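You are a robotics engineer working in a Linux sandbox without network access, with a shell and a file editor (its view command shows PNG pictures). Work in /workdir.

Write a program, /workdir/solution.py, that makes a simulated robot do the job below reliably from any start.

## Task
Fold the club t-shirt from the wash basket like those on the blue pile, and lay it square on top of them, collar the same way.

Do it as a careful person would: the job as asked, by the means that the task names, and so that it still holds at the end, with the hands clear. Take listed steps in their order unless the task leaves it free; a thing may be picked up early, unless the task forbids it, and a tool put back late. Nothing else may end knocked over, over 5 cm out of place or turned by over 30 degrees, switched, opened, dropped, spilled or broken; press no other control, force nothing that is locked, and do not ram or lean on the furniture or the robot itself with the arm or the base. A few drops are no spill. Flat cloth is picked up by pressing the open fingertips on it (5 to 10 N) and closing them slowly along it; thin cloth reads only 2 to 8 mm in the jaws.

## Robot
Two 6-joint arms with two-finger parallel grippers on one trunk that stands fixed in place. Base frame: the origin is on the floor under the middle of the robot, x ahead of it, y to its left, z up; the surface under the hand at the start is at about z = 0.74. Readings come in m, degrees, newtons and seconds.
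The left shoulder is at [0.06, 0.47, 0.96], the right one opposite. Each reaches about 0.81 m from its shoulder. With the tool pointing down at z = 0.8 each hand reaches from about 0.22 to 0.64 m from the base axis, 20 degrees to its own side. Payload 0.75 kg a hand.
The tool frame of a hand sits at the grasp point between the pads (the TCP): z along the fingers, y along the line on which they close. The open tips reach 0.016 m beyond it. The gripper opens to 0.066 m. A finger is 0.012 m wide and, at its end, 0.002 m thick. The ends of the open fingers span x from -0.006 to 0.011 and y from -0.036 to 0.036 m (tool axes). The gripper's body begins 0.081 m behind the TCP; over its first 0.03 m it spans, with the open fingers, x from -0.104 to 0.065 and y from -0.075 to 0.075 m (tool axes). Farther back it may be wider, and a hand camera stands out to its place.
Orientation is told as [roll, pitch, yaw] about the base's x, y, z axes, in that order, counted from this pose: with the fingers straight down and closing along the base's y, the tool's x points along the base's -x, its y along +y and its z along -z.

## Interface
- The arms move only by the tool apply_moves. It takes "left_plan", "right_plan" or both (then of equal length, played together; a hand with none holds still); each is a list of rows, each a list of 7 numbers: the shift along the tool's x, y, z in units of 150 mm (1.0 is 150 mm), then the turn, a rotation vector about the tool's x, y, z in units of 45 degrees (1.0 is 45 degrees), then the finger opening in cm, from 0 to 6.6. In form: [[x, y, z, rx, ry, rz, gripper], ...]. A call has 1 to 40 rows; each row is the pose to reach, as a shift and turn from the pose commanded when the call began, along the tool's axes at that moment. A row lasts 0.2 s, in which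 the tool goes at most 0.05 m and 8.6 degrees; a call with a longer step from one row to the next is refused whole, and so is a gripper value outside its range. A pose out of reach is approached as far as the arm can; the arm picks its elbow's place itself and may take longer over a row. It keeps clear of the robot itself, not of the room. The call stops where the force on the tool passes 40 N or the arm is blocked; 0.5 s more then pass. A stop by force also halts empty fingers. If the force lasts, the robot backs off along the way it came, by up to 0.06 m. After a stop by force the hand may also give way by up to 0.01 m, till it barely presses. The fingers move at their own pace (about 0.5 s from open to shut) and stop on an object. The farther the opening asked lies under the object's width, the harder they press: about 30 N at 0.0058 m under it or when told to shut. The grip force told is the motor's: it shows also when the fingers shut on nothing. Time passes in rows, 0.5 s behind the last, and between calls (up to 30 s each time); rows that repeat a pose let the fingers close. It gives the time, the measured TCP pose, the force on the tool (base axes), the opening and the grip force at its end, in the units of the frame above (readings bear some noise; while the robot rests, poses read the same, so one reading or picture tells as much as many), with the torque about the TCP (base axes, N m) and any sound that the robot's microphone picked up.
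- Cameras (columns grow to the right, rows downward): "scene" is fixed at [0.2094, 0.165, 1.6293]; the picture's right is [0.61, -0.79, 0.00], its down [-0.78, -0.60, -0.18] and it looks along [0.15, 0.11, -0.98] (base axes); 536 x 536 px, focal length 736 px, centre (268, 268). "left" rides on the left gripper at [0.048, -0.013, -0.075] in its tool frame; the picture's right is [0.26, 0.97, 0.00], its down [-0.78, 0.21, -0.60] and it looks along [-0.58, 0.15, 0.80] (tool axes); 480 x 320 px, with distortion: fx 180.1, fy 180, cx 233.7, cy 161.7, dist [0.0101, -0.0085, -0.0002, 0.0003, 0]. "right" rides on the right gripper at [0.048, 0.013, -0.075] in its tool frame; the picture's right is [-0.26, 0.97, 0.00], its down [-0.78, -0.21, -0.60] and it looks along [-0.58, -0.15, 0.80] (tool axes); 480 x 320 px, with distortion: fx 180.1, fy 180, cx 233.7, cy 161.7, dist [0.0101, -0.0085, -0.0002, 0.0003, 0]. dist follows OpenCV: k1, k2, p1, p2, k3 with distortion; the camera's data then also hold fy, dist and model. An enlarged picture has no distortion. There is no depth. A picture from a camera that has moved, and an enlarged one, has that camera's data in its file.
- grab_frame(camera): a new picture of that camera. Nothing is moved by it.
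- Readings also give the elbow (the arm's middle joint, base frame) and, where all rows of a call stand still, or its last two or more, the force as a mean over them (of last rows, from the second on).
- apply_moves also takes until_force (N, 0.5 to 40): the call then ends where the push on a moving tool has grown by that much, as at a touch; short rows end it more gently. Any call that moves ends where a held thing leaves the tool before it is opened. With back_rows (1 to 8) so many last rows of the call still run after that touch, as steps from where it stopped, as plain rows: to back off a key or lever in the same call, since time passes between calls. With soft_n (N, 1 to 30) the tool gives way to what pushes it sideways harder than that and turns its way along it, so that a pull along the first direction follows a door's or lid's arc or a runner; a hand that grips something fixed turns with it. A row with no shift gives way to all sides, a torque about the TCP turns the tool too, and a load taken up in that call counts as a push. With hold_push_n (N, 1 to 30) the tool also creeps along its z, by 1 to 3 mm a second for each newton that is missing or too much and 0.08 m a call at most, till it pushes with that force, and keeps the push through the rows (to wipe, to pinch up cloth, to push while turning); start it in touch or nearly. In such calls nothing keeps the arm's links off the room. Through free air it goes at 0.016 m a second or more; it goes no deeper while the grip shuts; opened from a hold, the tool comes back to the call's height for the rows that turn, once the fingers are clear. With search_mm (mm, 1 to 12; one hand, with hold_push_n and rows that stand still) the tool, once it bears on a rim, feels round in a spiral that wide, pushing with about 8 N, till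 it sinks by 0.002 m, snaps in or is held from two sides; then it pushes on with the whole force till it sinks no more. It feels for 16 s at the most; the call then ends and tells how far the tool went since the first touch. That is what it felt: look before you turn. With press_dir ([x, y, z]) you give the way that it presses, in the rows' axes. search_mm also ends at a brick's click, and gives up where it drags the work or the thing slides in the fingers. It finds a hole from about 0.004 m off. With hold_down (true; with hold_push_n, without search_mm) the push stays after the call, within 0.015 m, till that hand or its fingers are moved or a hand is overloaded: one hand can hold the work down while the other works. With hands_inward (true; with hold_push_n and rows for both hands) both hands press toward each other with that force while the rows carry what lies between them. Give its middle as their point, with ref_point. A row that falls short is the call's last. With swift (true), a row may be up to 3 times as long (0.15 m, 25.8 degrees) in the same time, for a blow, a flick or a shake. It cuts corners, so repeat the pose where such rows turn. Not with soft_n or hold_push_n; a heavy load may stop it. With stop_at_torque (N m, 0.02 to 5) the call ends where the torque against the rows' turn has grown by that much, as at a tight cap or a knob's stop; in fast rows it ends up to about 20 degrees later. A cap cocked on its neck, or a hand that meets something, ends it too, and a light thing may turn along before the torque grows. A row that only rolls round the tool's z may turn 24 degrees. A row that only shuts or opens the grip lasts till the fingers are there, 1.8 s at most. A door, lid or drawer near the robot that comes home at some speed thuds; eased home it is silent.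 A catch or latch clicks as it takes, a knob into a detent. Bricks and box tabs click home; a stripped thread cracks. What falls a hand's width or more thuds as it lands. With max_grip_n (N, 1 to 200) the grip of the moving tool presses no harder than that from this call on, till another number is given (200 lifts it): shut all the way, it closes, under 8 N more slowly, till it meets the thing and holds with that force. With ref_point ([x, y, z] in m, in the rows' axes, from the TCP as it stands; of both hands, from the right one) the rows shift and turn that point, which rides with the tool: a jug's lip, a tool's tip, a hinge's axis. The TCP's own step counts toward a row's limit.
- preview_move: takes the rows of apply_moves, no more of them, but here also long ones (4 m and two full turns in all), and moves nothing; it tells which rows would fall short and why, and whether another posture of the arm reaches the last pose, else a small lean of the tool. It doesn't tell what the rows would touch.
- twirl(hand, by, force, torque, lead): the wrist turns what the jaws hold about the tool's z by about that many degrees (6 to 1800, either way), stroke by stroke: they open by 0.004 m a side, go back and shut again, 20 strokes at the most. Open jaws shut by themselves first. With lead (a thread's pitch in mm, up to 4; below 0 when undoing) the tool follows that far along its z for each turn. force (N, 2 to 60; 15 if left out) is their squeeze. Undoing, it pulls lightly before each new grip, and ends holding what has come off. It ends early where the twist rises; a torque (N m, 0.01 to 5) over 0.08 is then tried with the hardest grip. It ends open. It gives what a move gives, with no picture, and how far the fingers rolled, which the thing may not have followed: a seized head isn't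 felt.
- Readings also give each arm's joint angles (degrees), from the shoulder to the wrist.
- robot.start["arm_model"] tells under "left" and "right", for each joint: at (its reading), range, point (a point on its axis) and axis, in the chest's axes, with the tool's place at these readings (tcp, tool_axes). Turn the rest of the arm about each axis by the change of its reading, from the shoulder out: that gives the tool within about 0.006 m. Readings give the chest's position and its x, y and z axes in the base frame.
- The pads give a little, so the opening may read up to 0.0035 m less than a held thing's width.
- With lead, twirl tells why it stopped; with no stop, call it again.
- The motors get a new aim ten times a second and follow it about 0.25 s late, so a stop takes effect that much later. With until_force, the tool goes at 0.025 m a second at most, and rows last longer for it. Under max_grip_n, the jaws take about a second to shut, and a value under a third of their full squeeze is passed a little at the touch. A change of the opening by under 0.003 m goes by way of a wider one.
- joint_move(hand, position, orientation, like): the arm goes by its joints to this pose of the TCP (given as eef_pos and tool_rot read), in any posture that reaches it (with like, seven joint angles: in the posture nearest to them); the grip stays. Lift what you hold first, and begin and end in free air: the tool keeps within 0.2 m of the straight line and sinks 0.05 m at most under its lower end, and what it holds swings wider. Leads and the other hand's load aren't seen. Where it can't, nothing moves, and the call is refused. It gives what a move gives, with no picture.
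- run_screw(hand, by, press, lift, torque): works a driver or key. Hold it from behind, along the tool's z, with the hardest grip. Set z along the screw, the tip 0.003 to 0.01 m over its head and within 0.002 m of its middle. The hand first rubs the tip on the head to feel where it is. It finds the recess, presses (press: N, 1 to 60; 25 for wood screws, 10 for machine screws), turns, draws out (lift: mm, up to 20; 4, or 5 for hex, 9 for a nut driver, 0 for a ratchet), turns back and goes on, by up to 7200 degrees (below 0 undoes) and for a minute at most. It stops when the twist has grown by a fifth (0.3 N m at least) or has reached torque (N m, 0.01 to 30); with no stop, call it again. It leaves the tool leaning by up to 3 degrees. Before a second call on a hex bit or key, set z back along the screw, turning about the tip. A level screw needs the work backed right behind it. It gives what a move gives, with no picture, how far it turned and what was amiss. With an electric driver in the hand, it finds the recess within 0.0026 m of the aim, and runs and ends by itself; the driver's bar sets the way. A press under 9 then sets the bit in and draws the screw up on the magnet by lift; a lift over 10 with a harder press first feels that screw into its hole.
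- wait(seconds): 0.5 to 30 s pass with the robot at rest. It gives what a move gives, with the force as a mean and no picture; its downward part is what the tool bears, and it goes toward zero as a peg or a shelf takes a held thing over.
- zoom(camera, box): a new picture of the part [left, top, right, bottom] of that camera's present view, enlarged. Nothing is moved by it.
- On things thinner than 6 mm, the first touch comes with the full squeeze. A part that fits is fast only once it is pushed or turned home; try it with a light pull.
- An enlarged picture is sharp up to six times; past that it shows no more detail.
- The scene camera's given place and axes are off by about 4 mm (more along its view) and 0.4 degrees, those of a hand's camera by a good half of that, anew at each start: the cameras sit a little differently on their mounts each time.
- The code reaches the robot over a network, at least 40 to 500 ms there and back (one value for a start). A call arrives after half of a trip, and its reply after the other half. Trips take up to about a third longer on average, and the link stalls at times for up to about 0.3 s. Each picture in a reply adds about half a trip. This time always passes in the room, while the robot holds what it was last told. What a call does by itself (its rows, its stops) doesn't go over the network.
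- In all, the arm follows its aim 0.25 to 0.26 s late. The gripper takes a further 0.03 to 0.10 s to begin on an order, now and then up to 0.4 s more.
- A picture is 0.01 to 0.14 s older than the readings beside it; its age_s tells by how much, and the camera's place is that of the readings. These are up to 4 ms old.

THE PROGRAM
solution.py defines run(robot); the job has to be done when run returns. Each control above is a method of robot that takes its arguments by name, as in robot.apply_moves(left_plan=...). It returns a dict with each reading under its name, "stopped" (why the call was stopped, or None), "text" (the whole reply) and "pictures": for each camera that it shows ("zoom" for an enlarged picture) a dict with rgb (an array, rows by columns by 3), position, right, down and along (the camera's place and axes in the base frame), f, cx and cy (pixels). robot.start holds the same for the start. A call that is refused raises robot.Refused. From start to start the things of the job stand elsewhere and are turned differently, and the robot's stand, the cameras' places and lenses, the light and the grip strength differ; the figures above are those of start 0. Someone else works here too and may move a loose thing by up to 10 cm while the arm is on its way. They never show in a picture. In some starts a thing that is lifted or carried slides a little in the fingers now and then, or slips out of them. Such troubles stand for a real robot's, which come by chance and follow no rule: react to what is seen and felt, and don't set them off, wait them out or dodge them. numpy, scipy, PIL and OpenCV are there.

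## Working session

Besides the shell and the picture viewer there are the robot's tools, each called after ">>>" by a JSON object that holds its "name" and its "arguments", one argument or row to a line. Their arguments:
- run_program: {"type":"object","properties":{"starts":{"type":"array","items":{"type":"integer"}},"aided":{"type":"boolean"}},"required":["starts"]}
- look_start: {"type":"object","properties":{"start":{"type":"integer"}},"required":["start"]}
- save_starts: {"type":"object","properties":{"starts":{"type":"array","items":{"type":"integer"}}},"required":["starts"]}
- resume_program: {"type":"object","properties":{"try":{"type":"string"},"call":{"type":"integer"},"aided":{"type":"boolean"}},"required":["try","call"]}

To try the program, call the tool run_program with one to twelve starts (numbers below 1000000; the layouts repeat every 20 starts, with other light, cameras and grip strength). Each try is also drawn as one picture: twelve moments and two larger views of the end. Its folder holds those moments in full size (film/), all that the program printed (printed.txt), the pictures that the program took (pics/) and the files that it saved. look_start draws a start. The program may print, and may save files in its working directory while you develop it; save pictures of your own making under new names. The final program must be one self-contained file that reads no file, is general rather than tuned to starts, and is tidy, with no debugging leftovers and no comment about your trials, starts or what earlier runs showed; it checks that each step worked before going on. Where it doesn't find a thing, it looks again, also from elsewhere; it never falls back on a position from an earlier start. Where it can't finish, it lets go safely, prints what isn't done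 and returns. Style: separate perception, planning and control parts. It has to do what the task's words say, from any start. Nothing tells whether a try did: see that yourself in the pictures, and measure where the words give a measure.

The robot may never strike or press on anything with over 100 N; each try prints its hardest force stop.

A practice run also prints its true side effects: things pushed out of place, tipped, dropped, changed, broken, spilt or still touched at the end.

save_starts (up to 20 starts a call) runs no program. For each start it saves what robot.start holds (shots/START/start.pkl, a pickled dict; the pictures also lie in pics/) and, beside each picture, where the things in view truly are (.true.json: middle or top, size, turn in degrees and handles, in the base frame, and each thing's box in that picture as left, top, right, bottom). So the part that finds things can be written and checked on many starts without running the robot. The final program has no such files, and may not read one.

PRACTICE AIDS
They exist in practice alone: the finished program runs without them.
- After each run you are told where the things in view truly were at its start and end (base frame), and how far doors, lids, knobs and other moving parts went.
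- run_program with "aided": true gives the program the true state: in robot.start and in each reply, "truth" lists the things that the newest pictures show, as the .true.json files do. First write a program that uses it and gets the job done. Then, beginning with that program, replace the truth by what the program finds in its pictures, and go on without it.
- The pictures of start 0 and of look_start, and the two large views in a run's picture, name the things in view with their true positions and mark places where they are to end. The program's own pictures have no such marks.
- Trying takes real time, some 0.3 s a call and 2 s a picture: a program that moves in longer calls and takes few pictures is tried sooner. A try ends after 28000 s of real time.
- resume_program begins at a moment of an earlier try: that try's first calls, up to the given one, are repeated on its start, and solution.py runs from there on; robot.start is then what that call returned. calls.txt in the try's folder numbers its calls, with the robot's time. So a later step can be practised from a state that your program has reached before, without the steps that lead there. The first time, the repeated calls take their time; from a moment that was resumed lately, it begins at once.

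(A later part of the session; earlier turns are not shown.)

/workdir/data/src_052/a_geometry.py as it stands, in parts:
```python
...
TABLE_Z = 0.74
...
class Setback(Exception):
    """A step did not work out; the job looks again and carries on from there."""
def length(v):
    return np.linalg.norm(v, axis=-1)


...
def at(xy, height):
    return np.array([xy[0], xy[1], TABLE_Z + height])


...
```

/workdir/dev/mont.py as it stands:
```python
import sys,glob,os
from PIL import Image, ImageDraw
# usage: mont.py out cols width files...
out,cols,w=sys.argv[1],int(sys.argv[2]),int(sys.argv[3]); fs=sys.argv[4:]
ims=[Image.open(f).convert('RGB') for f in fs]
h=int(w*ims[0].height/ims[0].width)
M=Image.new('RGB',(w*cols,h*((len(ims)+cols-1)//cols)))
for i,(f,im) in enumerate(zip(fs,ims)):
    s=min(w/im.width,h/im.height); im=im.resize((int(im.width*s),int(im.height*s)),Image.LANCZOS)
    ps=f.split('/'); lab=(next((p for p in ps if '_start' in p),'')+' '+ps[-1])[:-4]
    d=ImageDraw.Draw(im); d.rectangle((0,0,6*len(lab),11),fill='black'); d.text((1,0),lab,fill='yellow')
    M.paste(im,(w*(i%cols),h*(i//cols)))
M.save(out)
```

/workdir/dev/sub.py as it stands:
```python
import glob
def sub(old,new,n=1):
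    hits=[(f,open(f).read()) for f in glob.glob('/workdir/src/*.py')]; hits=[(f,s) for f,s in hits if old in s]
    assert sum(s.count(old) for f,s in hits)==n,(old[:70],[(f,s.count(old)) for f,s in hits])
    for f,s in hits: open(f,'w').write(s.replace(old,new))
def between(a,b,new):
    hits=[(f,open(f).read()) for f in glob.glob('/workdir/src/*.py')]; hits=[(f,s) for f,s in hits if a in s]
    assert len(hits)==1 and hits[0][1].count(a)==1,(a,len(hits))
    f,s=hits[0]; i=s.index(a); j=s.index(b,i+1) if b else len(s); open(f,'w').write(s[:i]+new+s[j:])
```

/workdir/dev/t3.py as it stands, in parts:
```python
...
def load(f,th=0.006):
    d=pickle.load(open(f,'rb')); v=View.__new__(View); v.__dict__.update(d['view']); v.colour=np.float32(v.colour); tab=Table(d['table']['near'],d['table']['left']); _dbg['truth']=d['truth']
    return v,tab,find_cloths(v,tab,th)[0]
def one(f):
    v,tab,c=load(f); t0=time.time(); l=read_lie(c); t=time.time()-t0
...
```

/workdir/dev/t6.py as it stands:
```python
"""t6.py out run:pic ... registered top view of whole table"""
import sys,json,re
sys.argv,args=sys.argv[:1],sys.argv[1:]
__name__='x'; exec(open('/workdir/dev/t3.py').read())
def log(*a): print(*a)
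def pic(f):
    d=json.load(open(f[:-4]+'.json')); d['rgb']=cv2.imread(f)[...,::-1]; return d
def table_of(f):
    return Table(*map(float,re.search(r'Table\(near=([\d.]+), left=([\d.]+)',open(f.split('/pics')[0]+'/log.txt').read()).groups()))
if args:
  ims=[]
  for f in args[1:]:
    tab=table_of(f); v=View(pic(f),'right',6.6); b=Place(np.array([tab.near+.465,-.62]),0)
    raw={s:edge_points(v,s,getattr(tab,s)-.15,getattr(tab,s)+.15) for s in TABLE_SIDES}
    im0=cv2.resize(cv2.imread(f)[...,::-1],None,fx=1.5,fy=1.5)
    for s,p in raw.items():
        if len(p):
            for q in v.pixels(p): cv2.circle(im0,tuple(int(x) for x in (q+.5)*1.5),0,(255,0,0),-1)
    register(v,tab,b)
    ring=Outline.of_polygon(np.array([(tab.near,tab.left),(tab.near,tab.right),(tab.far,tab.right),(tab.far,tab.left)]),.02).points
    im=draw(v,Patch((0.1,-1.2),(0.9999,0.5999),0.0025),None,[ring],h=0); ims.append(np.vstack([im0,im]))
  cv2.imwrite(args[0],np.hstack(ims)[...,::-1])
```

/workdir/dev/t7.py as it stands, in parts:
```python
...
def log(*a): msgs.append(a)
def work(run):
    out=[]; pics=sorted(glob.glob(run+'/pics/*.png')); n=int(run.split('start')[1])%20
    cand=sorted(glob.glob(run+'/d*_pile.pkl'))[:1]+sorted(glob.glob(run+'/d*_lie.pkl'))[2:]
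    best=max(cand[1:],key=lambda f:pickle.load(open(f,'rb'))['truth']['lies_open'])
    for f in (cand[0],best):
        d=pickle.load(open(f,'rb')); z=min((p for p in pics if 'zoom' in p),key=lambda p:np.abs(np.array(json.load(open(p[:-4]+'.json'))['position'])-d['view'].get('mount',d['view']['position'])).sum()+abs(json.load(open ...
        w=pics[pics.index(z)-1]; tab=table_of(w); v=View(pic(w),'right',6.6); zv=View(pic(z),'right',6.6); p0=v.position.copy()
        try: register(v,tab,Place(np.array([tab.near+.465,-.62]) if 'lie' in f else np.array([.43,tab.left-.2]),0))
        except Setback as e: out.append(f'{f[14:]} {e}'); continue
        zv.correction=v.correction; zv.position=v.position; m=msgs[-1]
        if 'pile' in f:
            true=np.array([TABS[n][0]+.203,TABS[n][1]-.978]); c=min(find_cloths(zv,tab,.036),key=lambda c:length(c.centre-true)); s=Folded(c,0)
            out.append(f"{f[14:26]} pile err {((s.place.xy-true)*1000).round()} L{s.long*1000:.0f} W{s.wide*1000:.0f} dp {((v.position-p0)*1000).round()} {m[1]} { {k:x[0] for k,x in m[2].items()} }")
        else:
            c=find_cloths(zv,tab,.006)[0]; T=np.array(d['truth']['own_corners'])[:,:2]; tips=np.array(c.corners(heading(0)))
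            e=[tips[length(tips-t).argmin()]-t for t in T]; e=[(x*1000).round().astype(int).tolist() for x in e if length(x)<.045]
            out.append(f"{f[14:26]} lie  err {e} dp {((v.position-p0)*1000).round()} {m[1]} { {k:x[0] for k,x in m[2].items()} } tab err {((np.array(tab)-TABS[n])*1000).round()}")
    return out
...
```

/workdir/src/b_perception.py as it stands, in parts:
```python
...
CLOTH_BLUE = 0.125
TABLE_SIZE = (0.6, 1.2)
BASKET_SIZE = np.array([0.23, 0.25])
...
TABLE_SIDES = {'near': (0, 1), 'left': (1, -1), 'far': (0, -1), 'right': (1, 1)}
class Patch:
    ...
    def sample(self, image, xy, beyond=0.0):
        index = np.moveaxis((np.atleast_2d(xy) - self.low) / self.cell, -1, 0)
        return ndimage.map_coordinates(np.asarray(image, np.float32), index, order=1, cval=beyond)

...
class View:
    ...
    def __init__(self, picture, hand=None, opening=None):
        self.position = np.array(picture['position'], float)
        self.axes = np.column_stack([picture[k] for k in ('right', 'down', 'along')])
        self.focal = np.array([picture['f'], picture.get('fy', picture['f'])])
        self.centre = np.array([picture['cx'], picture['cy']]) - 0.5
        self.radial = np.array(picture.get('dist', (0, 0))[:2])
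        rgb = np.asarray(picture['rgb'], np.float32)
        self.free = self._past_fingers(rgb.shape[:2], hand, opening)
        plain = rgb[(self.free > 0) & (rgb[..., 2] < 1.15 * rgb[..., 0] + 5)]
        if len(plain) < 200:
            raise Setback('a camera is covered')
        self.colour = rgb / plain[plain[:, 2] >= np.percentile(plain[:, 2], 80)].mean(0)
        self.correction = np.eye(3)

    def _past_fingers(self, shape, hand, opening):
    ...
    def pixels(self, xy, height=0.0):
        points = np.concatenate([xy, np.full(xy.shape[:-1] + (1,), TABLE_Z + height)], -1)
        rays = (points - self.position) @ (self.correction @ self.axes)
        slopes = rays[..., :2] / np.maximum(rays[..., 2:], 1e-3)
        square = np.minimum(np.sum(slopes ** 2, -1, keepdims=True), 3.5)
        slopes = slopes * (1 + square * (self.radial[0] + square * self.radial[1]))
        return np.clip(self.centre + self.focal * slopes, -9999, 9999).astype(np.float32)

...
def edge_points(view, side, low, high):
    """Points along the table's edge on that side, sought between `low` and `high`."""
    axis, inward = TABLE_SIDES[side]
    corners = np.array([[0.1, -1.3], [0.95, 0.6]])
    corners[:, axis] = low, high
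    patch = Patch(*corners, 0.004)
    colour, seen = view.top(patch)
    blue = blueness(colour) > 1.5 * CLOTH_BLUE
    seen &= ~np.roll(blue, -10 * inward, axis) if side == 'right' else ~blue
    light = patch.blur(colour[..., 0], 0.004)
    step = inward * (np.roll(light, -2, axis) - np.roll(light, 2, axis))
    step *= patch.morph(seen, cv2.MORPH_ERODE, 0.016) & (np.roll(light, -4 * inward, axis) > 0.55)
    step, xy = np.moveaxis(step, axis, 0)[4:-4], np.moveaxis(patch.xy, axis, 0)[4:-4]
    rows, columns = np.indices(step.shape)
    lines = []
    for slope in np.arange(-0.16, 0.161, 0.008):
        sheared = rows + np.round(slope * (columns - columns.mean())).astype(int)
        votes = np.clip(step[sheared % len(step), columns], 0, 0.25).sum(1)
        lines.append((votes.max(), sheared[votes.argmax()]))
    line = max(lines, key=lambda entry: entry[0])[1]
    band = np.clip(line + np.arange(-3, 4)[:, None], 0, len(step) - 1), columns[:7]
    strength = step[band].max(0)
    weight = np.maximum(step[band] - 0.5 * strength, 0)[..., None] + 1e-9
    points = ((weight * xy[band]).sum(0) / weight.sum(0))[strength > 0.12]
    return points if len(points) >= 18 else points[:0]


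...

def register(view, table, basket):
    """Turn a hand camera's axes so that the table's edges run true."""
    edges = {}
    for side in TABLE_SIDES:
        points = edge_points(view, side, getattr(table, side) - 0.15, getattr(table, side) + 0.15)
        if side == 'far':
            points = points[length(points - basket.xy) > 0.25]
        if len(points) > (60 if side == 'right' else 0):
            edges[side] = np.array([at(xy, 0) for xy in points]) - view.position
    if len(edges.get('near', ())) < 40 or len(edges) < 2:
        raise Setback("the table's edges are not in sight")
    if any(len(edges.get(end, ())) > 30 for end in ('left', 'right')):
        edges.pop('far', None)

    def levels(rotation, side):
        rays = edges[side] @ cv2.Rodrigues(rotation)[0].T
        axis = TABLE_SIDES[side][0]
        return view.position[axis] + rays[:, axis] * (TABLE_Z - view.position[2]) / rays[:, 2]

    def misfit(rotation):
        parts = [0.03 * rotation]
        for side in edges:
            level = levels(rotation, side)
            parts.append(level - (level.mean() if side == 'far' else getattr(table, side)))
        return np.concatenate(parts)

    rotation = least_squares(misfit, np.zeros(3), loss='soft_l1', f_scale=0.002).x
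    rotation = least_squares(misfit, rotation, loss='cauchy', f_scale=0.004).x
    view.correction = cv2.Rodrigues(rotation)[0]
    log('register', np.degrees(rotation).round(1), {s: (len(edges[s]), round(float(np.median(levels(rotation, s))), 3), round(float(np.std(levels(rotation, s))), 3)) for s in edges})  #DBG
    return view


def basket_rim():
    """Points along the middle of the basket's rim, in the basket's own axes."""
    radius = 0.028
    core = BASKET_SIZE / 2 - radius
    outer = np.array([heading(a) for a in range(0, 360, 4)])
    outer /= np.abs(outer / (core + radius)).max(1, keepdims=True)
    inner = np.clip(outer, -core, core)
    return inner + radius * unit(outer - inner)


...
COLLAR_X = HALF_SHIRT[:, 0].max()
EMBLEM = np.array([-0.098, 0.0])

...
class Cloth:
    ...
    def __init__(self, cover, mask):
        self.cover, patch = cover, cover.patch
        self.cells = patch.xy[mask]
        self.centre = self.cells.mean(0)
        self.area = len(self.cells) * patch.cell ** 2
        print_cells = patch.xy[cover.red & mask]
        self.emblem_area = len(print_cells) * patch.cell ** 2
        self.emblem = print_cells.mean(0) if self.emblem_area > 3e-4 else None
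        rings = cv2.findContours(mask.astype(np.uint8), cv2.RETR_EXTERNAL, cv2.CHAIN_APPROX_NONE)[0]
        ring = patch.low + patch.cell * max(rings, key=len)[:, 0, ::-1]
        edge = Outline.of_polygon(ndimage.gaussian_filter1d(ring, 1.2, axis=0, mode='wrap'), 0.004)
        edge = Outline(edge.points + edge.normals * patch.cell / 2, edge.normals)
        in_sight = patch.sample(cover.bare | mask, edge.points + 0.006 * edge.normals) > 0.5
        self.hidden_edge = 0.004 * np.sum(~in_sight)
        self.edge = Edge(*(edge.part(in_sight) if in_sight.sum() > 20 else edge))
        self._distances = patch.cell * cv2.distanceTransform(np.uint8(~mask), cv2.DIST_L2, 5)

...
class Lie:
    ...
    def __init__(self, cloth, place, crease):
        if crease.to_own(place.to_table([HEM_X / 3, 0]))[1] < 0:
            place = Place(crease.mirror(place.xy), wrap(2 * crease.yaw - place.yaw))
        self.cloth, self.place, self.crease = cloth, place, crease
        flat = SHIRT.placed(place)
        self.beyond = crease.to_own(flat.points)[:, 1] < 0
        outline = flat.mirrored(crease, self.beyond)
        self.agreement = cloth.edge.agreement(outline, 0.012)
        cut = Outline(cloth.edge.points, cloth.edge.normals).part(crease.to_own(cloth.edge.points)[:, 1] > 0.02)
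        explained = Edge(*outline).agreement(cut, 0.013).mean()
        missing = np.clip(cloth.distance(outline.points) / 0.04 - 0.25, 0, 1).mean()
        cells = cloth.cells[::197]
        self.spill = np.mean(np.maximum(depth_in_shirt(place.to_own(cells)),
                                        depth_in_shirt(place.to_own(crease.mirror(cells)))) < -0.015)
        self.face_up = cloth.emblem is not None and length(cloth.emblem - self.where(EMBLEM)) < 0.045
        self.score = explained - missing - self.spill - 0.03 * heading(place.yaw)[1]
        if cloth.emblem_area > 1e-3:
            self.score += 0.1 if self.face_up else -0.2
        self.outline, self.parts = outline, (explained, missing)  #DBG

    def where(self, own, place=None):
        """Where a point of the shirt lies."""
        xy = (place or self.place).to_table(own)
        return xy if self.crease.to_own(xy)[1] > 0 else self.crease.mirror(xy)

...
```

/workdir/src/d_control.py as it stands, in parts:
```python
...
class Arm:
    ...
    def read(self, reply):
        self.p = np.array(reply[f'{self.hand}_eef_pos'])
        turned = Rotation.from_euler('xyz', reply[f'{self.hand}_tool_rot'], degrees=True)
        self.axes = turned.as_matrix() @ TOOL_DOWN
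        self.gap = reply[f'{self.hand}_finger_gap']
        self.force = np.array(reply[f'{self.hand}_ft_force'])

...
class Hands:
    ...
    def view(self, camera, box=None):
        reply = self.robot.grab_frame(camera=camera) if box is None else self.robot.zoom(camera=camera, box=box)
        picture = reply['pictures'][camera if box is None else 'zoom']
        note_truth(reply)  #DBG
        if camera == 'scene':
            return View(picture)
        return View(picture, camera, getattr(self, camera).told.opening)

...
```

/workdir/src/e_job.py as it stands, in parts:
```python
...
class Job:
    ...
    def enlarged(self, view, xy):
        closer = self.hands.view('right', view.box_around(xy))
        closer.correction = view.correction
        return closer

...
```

```bash
cd /workdir && cat > dev/e5.py <<'EOF'
from sub import *
sub("""    points = ((weight * xy[band]).sum(0) / weight.sum(0))[strength > 0.12]
""","""    points = ((weight * xy[band]).sum(0) / weight.sum(0))[strength > 0.12]
    points = points[patch.sample(seen, points - 0.024 * inward * np.eye(2)[axis]) > 0.99]
""")
between("def register(view","def basket_rim",'''def register(view, table, basket):
    """Correct a hand camera's axes and place so that the table's edges run true."""
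    edges = {}
    for side in TABLE_SIDES:
        points = edge_points(view, side, getattr(table, side) - 0.15, getattr(table, side) + 0.15)
        if side == 'far':
            points = points[length(points - basket.xy) > 0.25]
        if len(points) > (60 if side == 'right' else 30):
            edges[side] = np.array([at(xy, 0) for xy in points]) - view.position
    if len(edges) < 2:
        raise Setback("the table's edges are not in sight")

    def errors(change, side):
        rays, position = edges[side] @ cv2.Rodrigues(change[:3])[0].T, view.position + change[3:]
        axis = TABLE_SIDES[side][0]
        return position[axis] + rays[:, axis] * (TABLE_Z - position[2]) / rays[:, 2] - getattr(table, side)

    def misfit(change):
        nearness = {side: 0.8 / length(rays) ** 2 for side, rays in edges.items()}
        return np.concatenate([0.05 * change[:3], 1.5 * change[3:]]
                              + [nearness[side] * errors(change, side) for side in edges])

    change = least_squares(misfit, np.zeros(6), loss='soft_l1', f_scale=0.01).x
    edges = {side: rays for side, rays in edges.items() if np.median(np.abs(errors(change, side))) < 0.02}
    change = least_squares(misfit, change, loss='soft_l1', f_scale=0.01).x
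    if len(edges) < 2 or length(change[:3]) > 0.2 or length(change[3:]) > 0.05:
        raise Setback("the table's edges don't fit the view")
    log('register', np.degrees(change[:3]).round(1), {s: (len(edges[s]), round(float(np.median(errors(change, s))), 3), round(float(np.std(errors(change, s))), 3)) for s in edges}, change[3:])  #DBG
    view.correct(change)
    return view


''')
sub("""        self.correction = np.eye(3)
""","""        self.correction = np.zeros(6)

    def correct(self, change):
        \"\"\"Turn the camera by a rotation vector (the first three numbers) and shift it.\"\"\"
        self.mount = self.position  #DBG
        self.correction = change
        self.axes, self.position = cv2.Rodrigues(change[:3])[0] @ self.axes, self.position + change[3:]
""")
sub("@ (self.correction @ self.axes)","@ self.axes")
sub("closer.correction = view.correction","closer.correct(view.correction)")
sub("TABLE_SIZE = (0.6, 1.2)","TABLE_SIZE = (0.604, 1.2)")
sub("self.emblem_area > 3e-4","self.emblem_area > 1e-4")
sub("length(cloth.emblem - self.where(EMBLEM)) < 0.045","\\\n            length(cloth.emblem - self.where(EMBLEM)) < 0.09 - 0.045 * min(cloth.emblem_area / EMBLEM_AREA, 1)")
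sub("EMBLEM = np.array([-0.098, 0.0])","EMBLEM, EMBLEM_AREA = np.array([-0.098, 0.0]), 0.0022")
EOF
cd dev && PYTHONPATH=. python3 e5.py && cd .. && sed -i 's/zv.correction=v.correction; zv.position=v.position;/zv.correct(v.correction);/' dev/t7.py && python3 - <<'EOF'
s=open('/workdir/dev/t3.py').read()
s=s.replace("_dbg['truth']=d['truth']\n","_dbg['truth']=d['truth']\n    if v.correction.shape==(3,3): v.axes=v.correction@v.axes\n"); open('/workdir/dev/t3.py','w').write(s)
EOF
python3 -W ignore dev/t7.py
```

```text
048_start140 pile err [ 2. -2.] L224 W181 dp [-4. -4. 12.] [-0.1 -3.2  0.9] {'near': 129, 'left': 63, 'far': 192, 'right': 109}
048_start142 pile err [-10.  -9.] L223 W177 dp [ 2.  0. -4.] [-3.7  3.8  0.2] {'near': 161, 'far': 230}
048_start143 pile err [0. 3.] L224 W179 dp [-3.  0. 11.] [-0.9 -2.2 -1. ] {'near': 156, 'far': 103}
048_start144 pile err [-1. 13.] L223 W179 dp [-2.  0.  5.] [ 4.7 -2.2  1.2] {'near': 164, 'far': 115}
048_start148 pile err [-6. -3.] L224 W180 dp [-2. -3.  2.] [-0.3 -0.  -0.2] {'near': 138, 'left': 43, 'far': 193, 'right': 105}
048_start150 pile err [-9.  4.] L224 W180 dp [-3.  0.  8.] [ 3.1 -1.4  2.7] {'near': 160, 'far': 152}
049_start162 pile err [ 4. -6.] L222 W176 dp [  5.   0. -10.] [-3.5  3.   0.5] {'near': 160, 'far': 234}
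049_start163 pile err [-1.  1.] L224 W178 dp [-4.  0. 12.] [-1.2 -2.4 -0.9] {'near': 153, 'far': 103}
049_start164 pile err [ 2. 18.] L223 W178 dp [-1.  0.  2.] [ 4.2 -2.4  1.5] {'near': 166, 'far': 116}
049_start166 pile err [ 1. 12.] L223 W177 dp [ 2.  0. -3.] [ 4.  -1.2 -1.2] {'near': 166, 'far': 120}
049_start168 pile err [4. 5.] L223 W179 dp [-3.  5. -1.] [ 0.  -0.5 -0. ] {'near': 140, 'left': 47, 'far': 189, 'right': 91}
049_start170 pile err [-8.  8.] L225 W180 dp [-2.  0.  4.] [ 3.3 -1.6  2.6] {'near': 161, 'far': 150}
054_start180 pile err [-6. -3.] L225 W181 dp [-8. -1. 10.] [ 0.3 -3.   0.8] {'near': 132, 'left': 61, 'far': 186, 'right': 98}
054_start181 pile err [ 5. -9.] L224 W179 dp [ 5. -9. -9.] [-0.7  0.4  3.4] {'near': 137, 'left': 62, 'far': 210, 'right': 87}
054_start182 pile err [-10.  -8.] L223 W177 dp [ 2. -1. -3.] [-3.7  4.1  0.4] {'near': 160, 'far': 197, 'right': 65}
054_start183 pile err [-2.  3.] L225 W179 dp [-4.  0. 14.] [-0.7 -2.  -1. ] {'near': 156, 'far': 105}
054_start185 pile err [3. 6.] L223 W177 dp [ 1.  0. -2.] [ 1.9  0.5 -3.2] {'near': 165, 'far': 151}
054_start186 pile err [-6.  4.] L223 W178 dp [ 0.  0. -1.] [ 3.9 -0.4 -1.3] {'near': 165, 'far': 127}
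048_start140 lie  err [[7, -7], [-3, -7], [-2, 1]] dp [-1.  0.  2.] [ 2.9  1.1 -0.2] {'near': 227, 'left': 115, 'far': 66} tab err [ 6. -0.]
048_start142 lie  err [[8, -9], [9, -1], [-3, 0]] dp [-1. -3. -2.] [-3.1 -4.6  1.8] {'left': 138, 'far': 103} tab err [-6.  4.]
048_start143 lie  err [[17, -14], [-1, -4], [-9, 0]] dp [-14.  -1.   8.] [ 3.1  0.1 -2.4] {'near': 104, 'left': 131, 'far': 102} tab err [4. 2.]
048_start144 lie  err [[4, 5], [1, 4], [-8, 1]] dp [-20.   0.  13.] [1.3 3.  0.7] {'near': 190, 'left': 109, 'far': 70} tab err [4. 8.]
048_start148 lie  err [[19, -14], [-10, -3], [-16, -5]] dp [-16.  -1.   8.] [-1.  -0.7 -0.3] {'near': 134, 'left': 128, 'far': 100} tab err [-1.  0.]
048_start150 lie  err [[23, 7], [-3, 6], [-9, 7]] dp [-14.  -0.   5.] [1.5 2.2 2.6] {'near': 212, 'left': 100, 'far': 53} tab err [-5.  8.]
049_start162 lie  err [[12, -8], [-16, 6]] dp [-0. -2. -1.] [-3.5 -5.   1.6] {'left': 106, 'far': 101} tab err [10.  1.]
049_start163 lie  err [[13, 6], [-11, -4], [-13, 2]] dp [-16.  -1.   9.] [ 3.3  0.3 -2.1] {'near': 110, 'left': 134, 'far': 109} tab err [3. 6.]
049_start164 lie  err [[18, -17], [5, -7], [-6, -6]] dp [-15.  -1.   6.] [0.7 2.4 0.8] {'near': 188, 'left': 115, 'far': 73} tab err [ 7. -6.]
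049_start166 lie  err [[5, -11], [1, -7], [1, -1]] dp [ 9. -0. -5.] [-0.7  2.8 -1.4] {'near': 189, 'left': 106, 'far': 35} tab err [ 6. -2.]
049_start168 lie  err [[11, 0], [-2, -2], [-5, -2]] dp [-9. -0. 10.] [-0.8 -0.7 -0.2] {'near': 162, 'left': 126, 'far': 95} tab err [10. 10.]
049_start170 lie  err [[-9, 12], [-12, -3], [-13, 1]] dp [-7.  0.  4.] [1.5 2.5 2.6] {'near': 213, 'left': 96, 'far': 49} tab err [-4.  7.]
054_start180 lie  err [[-4, -8], [-5, -5], [-12, -1]] dp [-4.  0.  3.] [ 2.8  3.1 -0.6] {'near': 231, 'left': 109, 'far': 63} tab err [-2.  0.]
054_start181 lie  err [[25, -11], [14, -10], [5, -14]] dp [-13.  -2.   4.] [-2.3 -1.9  3.8] {'near': 137, 'left': 115, 'far': 92} tab err [11. -6.]
054_start182 lie  err [[14, -13], [-8, -16], [3, -10]] dp [-1. -3. -2.] [-3.6 -4.5  1.9] {'left': 138, 'far': 103} tab err [-6. -4.]
054_start183 lie  err [[-29, -1], [12, -17], [-5, -1]] dp [-22.  -0.   9.] [ 2.9 -0.5 -2. ] {'near': 111, 'left': 129, 'far': 96} tab err [1. 2.]
054_start185 lie  err [[12, 0], [-19, 13], [21, 4]] dp [-1.  1.  3.] [-1.8  0.3 -2.8] {'near': 138, 'left': 129, 'far': 87} tab err [ 8. 10.]
054_start186 lie  err [[5, 0], [-2, 3], [10, 4]] dp [ 3. -0. -3.] [-0.3  3.2 -1.5] {'near': 191, 'left': 106, 'far': 39} tab err [-2. 10.]
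```

```bash
cd /workdir && for s in 181 185 186 182; do echo == $s; sed -n '/STEP launch/,$p' runs/054_start$s/log.txt | sed 's/ q\[.*//' | grep -v "1.4[0-9]*\]\|1.07\]\|^register" | sed 's/TRUE.*neck/neck/' | cut -c1-200; done; python3 dev/mont.py /tmp/m.png 4 400 $(for s in 181 185 186 182; do ls runs/054_start$s/d*_close.png | tail -1; done)
```

```text
== 181
STEP launch at 237.4
FOLDED |pile [ 0.391 -0.644] 1.0|L 0.227 W 0.182 b 0.002 d 0.010|em [-0.002 -0.   ] 
FOLDED |packet [ 0.374 -0.418] -1.7|L 0.230 W 0.194 b 0.015 d 0.008|em [ 0.001 -0.003] neck [0.466, -0.407, 0.742] top 0.785
  245.3 r [ 0.319 -0.417  0.876] e[1 3 5] F[0 0 0] tilt 0 gap 65.8
  247.5 r [ 0.317 -0.418  0.781] e[2 2 3] F[0 0 2] tilt 0 gap 65.8
  248.7 r [ 0.317 -0.419  0.761] e[4 3 7] F[-3  0 17] tilt 0 gap 65.8
  249.6 r [ 0.317 -0.419  0.765] e[3 3 3] F[-1  1 14] tilt 0 gap 65.5
  253.7 r [ 0.581 -0.643  0.765] e[ 6 13  6] F[-2  4 10] tilt 0 gap 65.1
  255.2 r [ 0.578 -0.653  0.875] e[ -2   7 -25] F[ 0  0 -1] tilt 0 gap 65.8
STEP launch at 255.2
FOLDED |pile [ 0.39  -0.644] 0.7|L 0.228 W 0.182 b 0.002 d 0.012|em [-0.003  0.001] 
FOLDED |packet [ 0.638 -0.633] 1.5|L 0.226 W 0.197 b 0.017 d 0.011|em [ 0.007 -0.002] neck [0.726, -0.62, 0.742] top 0.786
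STEP stack at 260.0
FOLDED |packet [ 0.639 -0.633] 1.3|L 0.227 W 0.197 b 0.017 d 0.010|em [ 0.006 -0.003] neck [0.726, -0.62, 0.742] top 0.786
  265.4 r [ 0.56  -0.635  0.881] e[7 3 5] F[0 0 0] tilt 0 gap 44.6
  266.5 r [ 0.56  -0.635  0.811] e[5 3 0] F[0 0 1] tilt 0 gap 44.6
shift right [-0.016  0.004] 0.036
  268.1 r [ 0.539 -0.634  0.772] e[ 4  4 -1] F[ 1 -1  1] tilt 0 gap 44.6
  269.4 r [ 0.541 -0.635  0.751] e[ 6  3 12] F[-5  2 18] tilt 0 gap 44.4
  270.4 r [ 0.541 -0.635  0.756] e[6 3 8] F[-4  1 15] tilt 0 gap 44.4
  272.7 r [ 0.541 -0.635  0.756] e[9 3 9] F[ 1  1 14] tilt 0 gap 9.9
  276.0 r [ 0.289 -0.642  0.819] e[5 4 3] F[1 0 1] tilt 0 gap 9.7
  278.0 r [ 0.289 -0.642  0.939] e[-1  6 -8] F[ 1  0 -1] tilt 0 gap 55.2
STEP check at 278.0
FOLDED |top [ 0.384 -0.645] 0.2|L 0.226 W 0.184 b 0.006 d 0.006|em [-0.005 -0.001] neck [0.47, -0.634, 0.783] top 0.827
END 280.1
== 185
STEP launch at 261.0
FOLDED |pile [ 0.387 -0.716] 0.9|L 0.224 W 0.178 b 0.002 d 0.011|em [-0.001  0.001] 
FOLDED |packet [ 0.368 -0.451] 4.8|L 0.227 W 0.210 b 0.005 d 0.008|em [ 0.005 -0.004] neck [0.466, -0.447, 0.742] top 0.782
  268.4 r [ 0.313 -0.455  0.876] e[3 2 8] F[0 0 1] tilt 0 gap 65.7
  269.4 r [ 0.313 -0.455  0.806] e[2 3 5] F[1 0 1] tilt 0 gap 65.7
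  271.4 r [ 0.312 -0.456  0.766] e[ 1 -1  3] F[0 0 1] tilt 0 gap 65.7
  272.2 r [ 0.312 -0.456  0.764] e[ 0 -1  3] F[0 0 3] tilt 0 gap 65.7
  273.0 r [ 0.312 -0.456  0.761] e[ 1 -1  4] F[ 0 -1  6] tilt 0 gap 65.7
  277.2 r [ 0.574 -0.713  0.761] e[ 8 12  1] F[-2  3  8] tilt 0 gap 65.8
  278.6 r [ 0.567 -0.726  0.871] e[ -1   6 -23] F[ 0  0 -1] tilt 0 gap 65.7
STEP launch at 278.6
FOLDED |pile [ 0.388 -0.739] 1.0|L 0.225 W 0.179 b 0.002 d 0.011|em [-0.002  0.001] 
FOLDED |packet [ 0.626 -0.705] -1.1|L 0.221 W 0.210 b 0.008 d 0.010|em [ 0.013 -0.007] neck [0.725, -0.714, 0.742] top 0.782
  285.6 r [ 0.571 -0.704  0.876] e[ 3 10 -4] F[0 0 0] tilt 0 gap 65.7
  286.6 r [ 0.571 -0.704  0.806] e[ 3  9 -4] F[1 0 1] tilt 0 gap 65.7
  287.6 r [ 0.568 -0.713  0.789] e[ 2  7 -4] F[0 0 1] tilt 0 gap 65.7
  288.6 r [ 0.569 -0.712  0.775] e[ 0  6 -5] F[0 0 0] tilt 0 gap 65.7
  289.4 r [ 0.569 -0.712  0.773] e[ 0  6 -5] F[-2  1  1] tilt 0 gap 65.8
  290.2 r [ 0.569 -0.712  0.77 ] e[ 0  6 -5] F[-2  1  3] tilt 0 gap 65.8
  291.0 r [ 0.569 -0.712  0.767] e[ 1  6 -3] F[-2  1  3] tilt 0 gap 65.8
  291.8 r [ 0.569 -0.712  0.764] e[ 1  6 -2] F[-4  2  6] tilt 0 gap 65.9
  292.8 r [ 0.572 -0.743  0.764] e[ 6 12 -2] F[-4  2  5] tilt 0 gap 65.8
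  294.2 r [ 0.567 -0.75   0.874] e[ -1   6 -25] F[ 0  0 -1] tilt 0 gap 65.7
STEP launch at 294.2
FOLDED |pile [ 0.386 -0.733] 1.5|L 0.224 W 0.178 b 0.002 d 0.012|em [-0.001  0.   ] 
FOLDED |packet [ 0.629 -0.731] 2.2|L 0.222 W 0.210 b 0.007 d 0.011|em [ 0.012 -0.007] neck [0.727, -0.738, 0.742] top 0.782
STEP stack at 297.2
FOLDED |packet [ 0.629 -0.733] 1.8|L 0.222 W 0.210 b 0.008 d 0.011|em [ 0.012 -0.006] neck [0.727, -0.738, 0.742] top 0.782
  302.2 r [ 0.553 -0.736  0.881] e[3 2 6] F[-1  0  0] tilt 0 gap 44.7
  303.2 r [ 0.553 -0.736  0.811] e[2 3 2] F[0 0 0] tilt 0 gap 44.7
shift right [-0.002  0.006] 0.039
  304.6 r [ 0.549 -0.733  0.77 ] e[ 1  4 -1] F[ 1 -1  1] tilt 0 gap 44.7
  305.6 r [ 0.55  -0.733  0.757] e[1 3 4] F[-4  2 10] tilt 0 gap 44.2
  307.8 r [ 0.55  -0.733  0.757] e[4 3 3] F[-2  0  8] tilt 0 gap 4.6
  311.0 r [ 0.301 -0.729  0.82 ] e[5 4 1] F[0 0 1] tilt 0 gap 4.3
  313.0 r [ 0.301 -0.729  0.94 ] e[  0   4 -11] F[ 0  0 -1] tilt 0 gap 55.0
STEP check at 313.0
FOLDED |top [ 0.386 -0.726] 5.6|L 0.222 W 0.192 b 0.009 d 0.017|em [-0.006 -0.002] neck [0.474, -0.719, 0.798] top 0.828
END 315.4
== 186
STEP launch at 269.0
FOLDED |pile [ 0.427 -0.833] 0.8|L 0.222 W 0.178 b 0.002 d 0.010|em [0.001 0.001] 
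FOLDED |packet [ 0.39  -0.439] 13.1|L 0.225 W 0.191 b 0.003 d 0.010|em [0.002 0.001] neck [0.491, -0.41, 0.742] top 0.786
  277.2 r [ 0.337 -0.451  0.876] e[3 5 0] F[0 1 0] tilt 0 gap 65.8
  278.3 r [ 0.337 -0.451  0.806] e[1 3 0] F[0 1 1] tilt 0 gap 65.8
  279.4 r [ 0.336 -0.455  0.785] e[1 2 1] F[0 1 2] tilt 0 gap 65.8
  280.4 r [ 0.336 -0.453  0.768] e[2 0 2] F[0 0 4] tilt 0 gap 65.8
  281.3 r [ 0.336 -0.453  0.765] e[2 0 3] F[-1  1  8] tilt 0 gap 65.8
  286.8 r [ 0.613 -0.832  0.766] e[10 12  4] F[-2  3  9] tilt 28 gap 65.8
  288.3 r [ 0.604 -0.844  0.876] e[ -2   6 -32] F[ 0 -1  0] tilt 28 gap 65.8
STEP launch at 288.3
FOLDED |pile [ 0.427 -0.83 ] 0.9|L 0.223 W 0.177 b 0.002 d 0.011|em [0.001 0.   ] 
FOLDED |packet [ 0.672 -0.821] 5.2|L 0.217 W 0.190 b 0.003 d 0.017|em [0.014 0.007] neck [0.78, -0.809, 0.742] top 0.786
  295.9 r [ 0.618 -0.826  0.877] e[-2  4 -8] F[1 0 0] tilt 26 gap 65.8
  297.0 r [ 0.618 -0.826  0.807] e[-1  3 -8] F[0 0 0] tilt 26 gap 65.8
  298.1 r [ 0.619 -0.829  0.794] e[ -1   6 -11] F[-2  2  1] tilt 26 gap 65.8
  299.1 r [ 0.619 -0.833  0.777] e[ 1  8 -5] F[-5  3  6] tilt 26 gap 65.8
  300.0 r [ 0.611 -0.834  0.777] e[ 7  7 -6] F[3 0 7] tilt 24 gap 65.9
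  301.5 r [ 0.605 -0.833  0.887] e[  0   8 -31] F[-1  0 -1] tilt 24 gap 65.8
STEP launch at 301.5
FOLDED |pile [ 0.427 -0.831] 0.9|L 0.223 W 0.177 b 0.002 d 0.010|em [-0.     0.001] 
FOLDED |packet [ 0.666 -0.822] 4.0|L 0.218 W 0.190 b 0.004 d 0.016|em [0.011 0.004] neck [0.773, -0.814, 0.742] top 0.785
STEP stack at 304.4
FOLDED |packet [ 0.665 -0.823] 3.8|L 0.219 W 0.190 b 0.004 d 0.017|em [0.011 0.005] neck [0.773, -0.814, 0.742] top 0.785
  310.3 r [ 0.591 -0.828  0.882] e[ 3  6 -4] F[1 0 0] tilt 28 gap 44.6
  311.4 r [ 0.591 -0.828  0.812] e[ 2  4 -5] F[-1  2  1] tilt 28 gap 44.6
shift right [-0.002 -0.012] 0.029
  313.0 r [ 0.587 -0.844  0.778] e[-1  3 -8] F[-2  1  2] tilt 28 gap 44.6
  314.2 r [ 0.59  -0.844  0.761] e[ 2 -1  4] F[-4  3  9] tilt 28 gap 44.5
  316.4 r [ 0.59  -0.844  0.761] e[6 0 4] F[ 2 -1 10] tilt 28 gap 8.6
  319.7 r [ 0.343 -0.844  0.821] e[ 2  3 -2] F[1 0 2] tilt 28 gap 8.3
  321.6 r [ 0.343 -0.844  0.941] e[  0   4 -17] F[ 0  0 -2] tilt 28 gap 55.0
STEP check at 321.6
FOLDED |top [ 0.422 -0.833] -2.1|L 0.213 W 0.179 b 0.008 d 0.006|em [0.002 0.001] neck [0.527, -0.84, 0.783] top 0.829
END 324.2
== 182
STEP launch at 235.0
FOLDED |pile [ 0.429 -0.884] 0.6|L 0.224 W 0.178 b 0.002 d 0.011|em [0.    0.001] 
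FOLDED |packet [ 0.383 -0.461] 0.9|L 0.222 W 0.230 b 0.036 d 0.017|em [-0.001 -0.03 ] neck [0.492, -0.478, 0.742] top 0.782
  245.2 r [ 0.328 -0.461  0.876] e[3 3 1] F[0 1 1] tilt 0 gap 65.4
  246.5 r [ 0.328 -0.461  0.806] e[3 2 1] F[ 1 -1  0] tilt 0 gap 65.4
  247.8 r [ 0.325 -0.463  0.784] e[3 2 1] F[1 0 1] tilt 0 gap 65.4
  249.1 r [ 0.325 -0.464  0.768] e[3 2 0] F[1 1 1] tilt 0 gap 65.4
  250.2 r [ 0.325 -0.464  0.765] e[3 2 0] F[1 0 4] tilt 0 gap 65.4
  251.3 r [ 0.325 -0.464  0.762] e[4 1 1] F[0 0 8] tilt 0 gap 65.6
  257.4 r [ 0.612 -0.884  0.763] e[13 12  6] F[-2  4 10] tilt 38 gap 65.6
  259.1 r [ 0.602 -0.895  0.873] e[ -3   8 -36] F[ 0  0 -1] tilt 38 gap 65.4
STEP launch at 259.1
FOLDED |pile [ 0.424 -0.895] 1.0|L 0.224 W 0.178 b 0.002 d 0.011|em [0.    0.001] 
FOLDED |packet [ 0.68  -0.876] 7.0|L 0.215 W 0.229 b 0.039 d 0.016|em [ 0.006 -0.027] neck [0.79, -0.881, 0.742] top 0.782
  268.1 r [ 0.625 -0.882  0.876] e[ 3  4 -8] F[0 1 1] tilt 42 gap 65.4
  269.4 r [ 0.625 -0.882  0.806] e[ 2  6 -8] F[0 0 0] tilt 42 gap 65.4
  270.7 r [ 0.623 -0.888  0.793] e[ -1   9 -15] F[-2  3  1] tilt 42 gap 65.4
  272.0 r [ 0.626 -0.891  0.777] e[ 3  8 -7] F[-4  4  4] tilt 42 gap 65.4
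  273.1 r [ 0.608 -0.901  0.778] e[ 9 12 -8] F[-2  3  4] tilt 38 gap 65.8
  274.9 r [ 0.601 -0.905  0.888] e[ -2   7 -37] F[0 1 0] tilt 38 gap 65.4
STEP launch at 274.9
FOLDED |pile [ 0.424 -0.895] 1.0|L 0.223 W 0.178 b 0.002 d 0.011|em [0.    0.001] 
FOLDED |packet [ 0.671 -0.887] 11.7|L 0.217 W 0.229 b 0.040 d 0.015|em [ 0.004 -0.027] neck [0.781, -0.883, 0.742] top 0.782
SETBACK the folded shirt is out of reach
STEP launch at 277.6
FOLDED |pile [ 0.424 -0.895] 0.9|L 0.224 W 0.178 b 0.002 d 0.011|em [-0.     0.001] 
FOLDED |packet [ 0.67  -0.887] 12.6|L 0.216 W 0.230 b 0.039 d 0.016|em [ 0.005 -0.028] neck [0.781, -0.883, 0.742] top 0.782
SETBACK the folded shirt is out of reach
STEP launch at 283.3
FOLDED |pile [ 0.424 -0.896] 0.9|L 0.224 W 0.178 b 0.003 d 0.011|em [0.    0.001] 
FOLDED |packet [ 0.67  -0.887] 11.9|L 0.217 W 0.229 b 0.040 d 0.015|em [ 0.004 -0.027] neck [0.781, -0.883, 0.742] top 0.782
SETBACK the folded shirt is out of reach
STEP launch at 288.5
FOLDED |pile [ 0.424 -0.896] 1.0|L 0.224 W 0.178 b 0.003 d 0.011|em [0.    0.001] 
FOLDED |packet [ 0.67  -0.887] 12.4|L 0.216 W 0.230 b 0.039 d 0.016|em [ 0.005 -0.028] neck [0.781, -0.883, 0.742] top 0.782
STEP stack at 293.9
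FOLDED |packet [ 0.671 -0.887] 11.9|L 0.217 W 0.230 b 0.040 d 0.015|em [ 0.004 -0.027] neck [0.781, -0.883, 0.742] top 0.782
  299.9 r [ 0.599 -0.902  0.881] e[ 3  8 -9] F[0 0 1] tilt 42 gap 44.5
  301.2 r [ 0.599 -0.902  0.811] e[ 4  7 -9] F[ 1 -2  1] tilt 42 gap 44.5
shift right [ 0.004 -0.   ] 0.062
  303.3 r [ 0.599 -0.909  0.78 ] e[  1   8 -13] F[-4  2  3] tilt 42 gap 44.5
  304.6 r [ 0.602 -0.91   0.765] e[6 4 1] F[-4  2  8] tilt 42 gap 44.3
  310.6 r [ 0.602 -0.91   0.765] e[ 7  5 -1] F[-2  1  6] tilt 42 gap 5.8
  314.1 r [ 0.348 -0.896  0.822] e[ 6  3 -3] F[1 0 1] tilt 33 gap 5.3
  316.6 r [ 0.348 -0.896  0.942] e[  1   6 -23] F[ 0  1 -1] tilt 33 gap 54.7
STEP check at 316.6
FOLDED |top [ 0.426 -0.894] 7.9|L 0.213 W 0.209 b 0.014 d 0.053|em [-0.003 -0.024] neck [0.526, -0.889, 0.786] top 0.831
END 319.3
```

View /tmp/m.png

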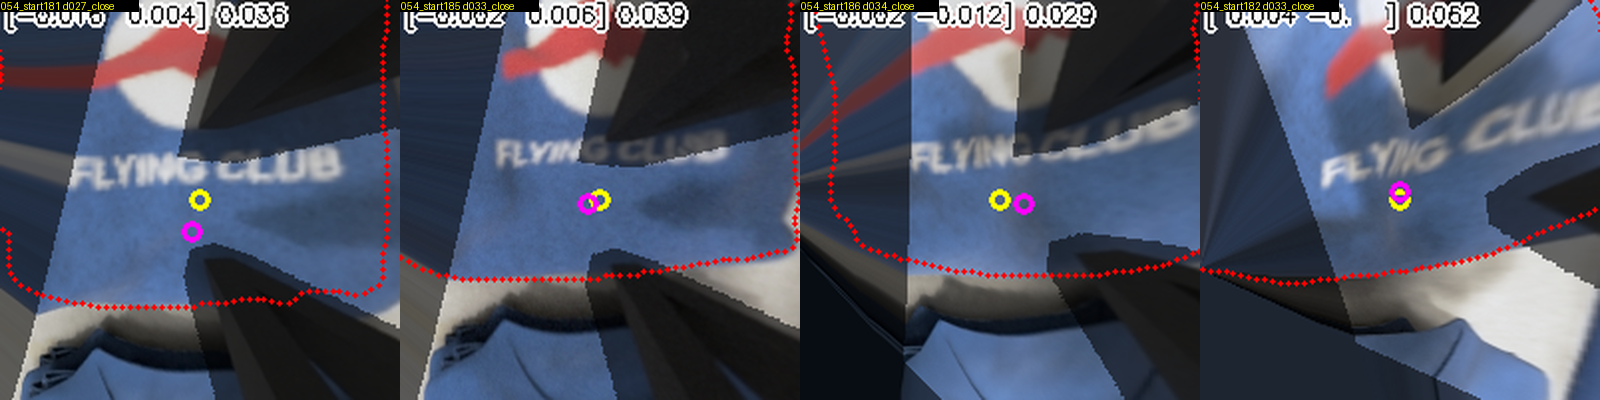

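```bash
cd /workdir && python3 - <<'EOF'
import json,glob,pickle
for r in ['028','029','030','031','035','036','043','044','050','051','052','053']:
    out=[]
    for f in sorted(glob.glob(f'runs/{r}_*/pics/*.true.json')):
        for t in json.load(open(f))['things']:
            if 'club' in t['name']:
                s=(t['top_z'],t['centre'][2],t['lies_open'])
                if not out or out[-1][1]!=s: out.append((f.split('/')[-1][:3],s))
    print(r,out[-8:])
EOF
ls runs/054_start181/film; ls runs/054_start181/pics | tail -12
```

```text
028 []
029 []
030 []
031 []
035 []
036 []
043 []
044 []
050 []
051 []
052 []
053 []
00_0s.png
01_9s.png
02_30s.png
03_52s.png
04_69s.png
05_88s.png
06_107s.png
07_131s.png
08_160s.png
09_201s.png
10_240s.png
11_281s.png
172_zoom.json
172_zoom.png
174_right.json
174_right.png
175_zoom.json
175_zoom.png
178_right.json
178_right.png
187_right.json
187_right.png
188_zoom.json
188_zoom.png
```

```bash
cd /workdir && python3 - <<'EOF'
import json,glob,pickle
for f in sorted(glob.glob('runs/05[0-4]*/d*_p*.pkl')+glob.glob('runs/0*/d*_top.pkl')):
    t=pickle.load(open(f,'rb'))['truth']
    if t: print(f[5:],t['top_z'],t['centre'],t['lies_open'],t['corners'] if 'top' in f else '')
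EOF
grep -h "top" runs/04[34]*/log.txt | tail -8 | cut -c1-300
```

```text
048_start142/d029_top.pkl 0.824 [0.467, -0.857, 0.791] 0.26 [[0.37, -0.915, 0.804], [0.575, -0.935, 0.756], [0.557, -0.764, 0.744], [0.363, -0.786, 0.784]]
048_start143/d025_top.pkl 0.827 [0.405, -0.829, 0.795] 0.28 [[0.353, -0.93, 0.793], [0.526, -0.905, 0.771], [0.497, -0.74, 0.76], [0.301, -0.767, 0.794]]
048_start144/d030_top.pkl 0.829 [0.382, -0.787, 0.795] 0.28 [[0.464, -0.897, 0.799], [0.489, -0.7, 0.773], [0.295, -0.703, 0.819], [0.288, -0.872, 0.795]]
048_start148/d026_top.pkl 0.82 [0.359, -0.631, 0.795] 0.28 [[0.279, -0.718, 0.796], [0.458, -0.741, 0.809], [0.452, -0.524, 0.794], [0.262, -0.542, 0.806]]
048_start150/d026_top.pkl 0.832 [0.419, -0.676, 0.799] 0.26 [[0.359, -0.762, 0.797], [0.526, -0.771, 0.789], [0.5, -0.572, 0.78], [0.34, -0.589, 0.786]]
050_start164/d004_packet.pkl 0.783 [0.438, -0.018, 0.755] 0.28 
051_start164/d001_pile.pkl 0.785 [0.573, -0.02, 0.754] 0.28 
051_start164/d002_pile.pkl 0.784 [0.605, 0.022, 0.754] 0.28 
051_start164/d003_pile.pkl 0.784 [0.605, 0.023, 0.754] 0.28 
051_start164/d004_packet.pkl 0.784 [0.605, 0.023, 0.754] 0.28 
051_start164/d005_packet.pkl 0.784 [0.605, 0.023, 0.754] 0.28 
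051_start164/d006_packet.pkl 0.784 [0.605, 0.023, 0.754] 0.28 
051_start164/d007_packet.pkl 0.784 [0.605, 0.023, 0.754] 0.28 
051_start164/d008_packet.pkl 0.784 [0.605, 0.023, 0.754] 0.28 
051_start164/d009_packet.pkl 0.784 [0.605, 0.023, 0.754] 0.28 
051_start164/d010_packet.pkl 0.784 [0.605, 0.023, 0.754] 0.28 
051_start164/d011_packet.pkl 0.784 [0.605, 0.023, 0.754] 0.28 
051_start164/d012_packet.pkl 0.784 [0.605, 0.023, 0.754] 0.28 
052_start164/d001_pile.pkl 0.785 [0.573, -0.02, 0.754] 0.28 
052_start164/d002_pile.pkl 0.785 [0.573, -0.02, 0.754] 0.28 
053_start164/d001_packet.pkl 0.783 [0.438, -0.018, 0.755] 0.28 
053_start164/d004_pile.pkl 0.785 [0.339, -0.442, 0.754] 0.28 
053_start164/d005_packet.pkl 0.785 [0.339, -0.442, 0.754] 0.28 
053_start164/d006_packet.pkl 0.783 [0.606, -0.768, 0.753] 0.28 
053_start164/d008_top.pkl 0.822 [0.35, -0.78, 0.797] 0.26 [[0.26, -0.859, 0.789], [0.467, -0.857, 0.792], [0.464, -0.682, 0.782], [0.266, -0.7, 0.802]]
054_start180/d001_pile.pkl 0.845 [0.428, 0.219, 0.776] 0.19 
054_start181/d001_pile.pkl 0.845 [0.445, 0.147, 0.776] 0.2 
054_start181/d018_packet.pkl 0.781 [0.441, -0.037, 0.755] 0.29 
054_start181/d022_pile.pkl 0.785 [0.336, -0.402, 0.754] 0.3 
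054_start181/d023_packet.pkl 0.785 [0.336, -0.402, 0.754] 0.3 
054_start181/d024_pile.pkl 0.786 [0.595, -0.621, 0.753] 0.3 
054_start181/d025_packet.pkl 0.786 [0.595, -0.621, 0.753] 0.3 
054_start181/d026_packet.pkl 0.786 [0.595, -0.621, 0.753] 0.3 
054_start181/d028_top.pkl 0.827 [0.343, -0.631, 0.798] 0.28 [[0.26, -0.717, 0.805], [0.458, -0.737, 0.79], [0.454, -0.538, 0.784], [0.265, -0.547, 0.803]]
054_start182/d001_pile.pkl 0.845 [0.466, -0.097, 0.776] 0.2 
054_start182/d017_packet.pkl 0.782 [0.463, -0.04, 0.754] 0.34 
054_start182/d020_pile.pkl 0.782 [0.363, -0.455, 0.753] 0.34 
054_start182/d021_packet.pkl 0.782 [0.363, -0.455, 0.753] 0.34 
054_start182/d022_pile.pkl 0.782 [0.661, -0.869, 0.753] 0.35 
054_start182/d023_packet.pkl 0.782 [0.661, -0.869, 0.753] 0.35 
054_start182/d024_pile.pkl 0.782 [0.651, -0.882, 0.753] 0.34 
054_start182/d025_packet.pkl 0.782 [0.651, -0.882, 0.753] 0.34 
054_start182/d026_pile.pkl 0.782 [0.651, -0.882, 0.753] 0.34 
054_start182/d027_packet.pkl 0.782 [0.651, -0.882, 0.753] 0.34 
054_start182/d028_pile.pkl 0.782 [0.651, -0.882, 0.753] 0.34 
054_start182/d029_packet.pkl 0.782 [0.651, -0.882, 0.753] 0.34 
054_start182/d030_pile.pkl 0.782 [0.651, -0.882, 0.753] 0.34 
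054_start182/d031_packet.pkl 0.782 [0.651, -0.882, 0.753] 0.34 
054_start182/d032_packet.pkl 0.782 [0.651, -0.882, 0.753] 0.34 
054_start182/d034_top.pkl 0.831 [0.433, -0.881, 0.799] 0.27 [[0.374, -0.971, 0.796], [0.542, -0.971, 0.784], [0.48, -0.748, 0.778], [0.346, -0.801, 0.793]]
054_start183/d001_pile.pkl 0.845 [0.437, -0.105, 0.776] 0.2 
054_start185/d001_pile.pkl 0.845 [0.411, 0.015, 0.776] 0.2 
054_start185/d023_packet.pkl 0.782 [0.442, -0.052, 0.754] 0.32 
054_start185/d026_pile.pkl 0.782 [0.338, -0.451, 0.754] 0.32 
054_start185/d027_packet.pkl 0.782 [0.338, -0.451, 0.754] 0.32 
054_start185/d028_pile.pkl 0.782 [0.598, -0.705, 0.754] 0.32 
054_start185/d029_packet.pkl 0.782 [0.598, -0.705, 0.754] 0.32 
054_start185/d030_pile.pkl 0.782 [0.599, -0.733, 0.754] 0.32 
054_start185/d031_packet.pkl 0.782 [0.599, -0.733, 0.754] 0.32 
054_start185/d032_packet.pkl 0.782 [0.599, -0.733, 0.754] 0.32 
054_start185/d034_top.pkl 0.828 [0.377, -0.717, 0.796] 0.25 [[0.326, -0.82, 0.802], [0.482, -0.804, 0.804], [0.452, -0.611, 0.784], [0.28, -0.641, 0.786]]
054_start186/d001_pile.pkl 0.845 [0.43, -0.076, 0.776] 0.2 
054_start186/d023_packet.pkl 0.785 [0.451, -0.037, 0.756] 0.29 
054_start186/d027_pile.pkl 0.786 [0.368, -0.446, 0.755] 0.29 
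054_start186/d028_packet.pkl 0.786 [0.368, -0.446, 0.755] 0.29 
054_start186/d029_pile.pkl 0.786 [0.652, -0.825, 0.755] 0.29 
054_start186/d030_packet.pkl 0.786 [0.652, -0.825, 0.755] 0.29 
054_start186/d031_pile.pkl 0.785 [0.644, -0.826, 0.755] 0.29 
054_start186/d032_packet.pkl 0.785 [0.644, -0.826, 0.755] 0.29 
054_start186/d033_packet.pkl 0.785 [0.644, -0.826, 0.755] 0.29 
054_start186/d035_top.pkl 0.829 [0.4, -0.834, 0.798] 0.27 [[0.5, -0.945, 0.787], [0.519, -0.753, 0.793], [0.326, -0.746, 0.794], [0.306, -0.911, 0.8]]
 corners [[0.519, -0.942, 0.791], [0.508, -0.816, 0.792], [0.479, -0.877, 0.798], [0.48, -0.869, 0.801]] neck [0.532, -0.869, 0.783] open 0.31 top 0.815
 corners [[0.519, -0.942, 0.791], [0.507, -0.811, 0.792], [0.478, -0.873, 0.794], [0.48, -0.866, 0.797]] neck [0.534, -0.861, 0.783] open 0.33 top 0.812
```

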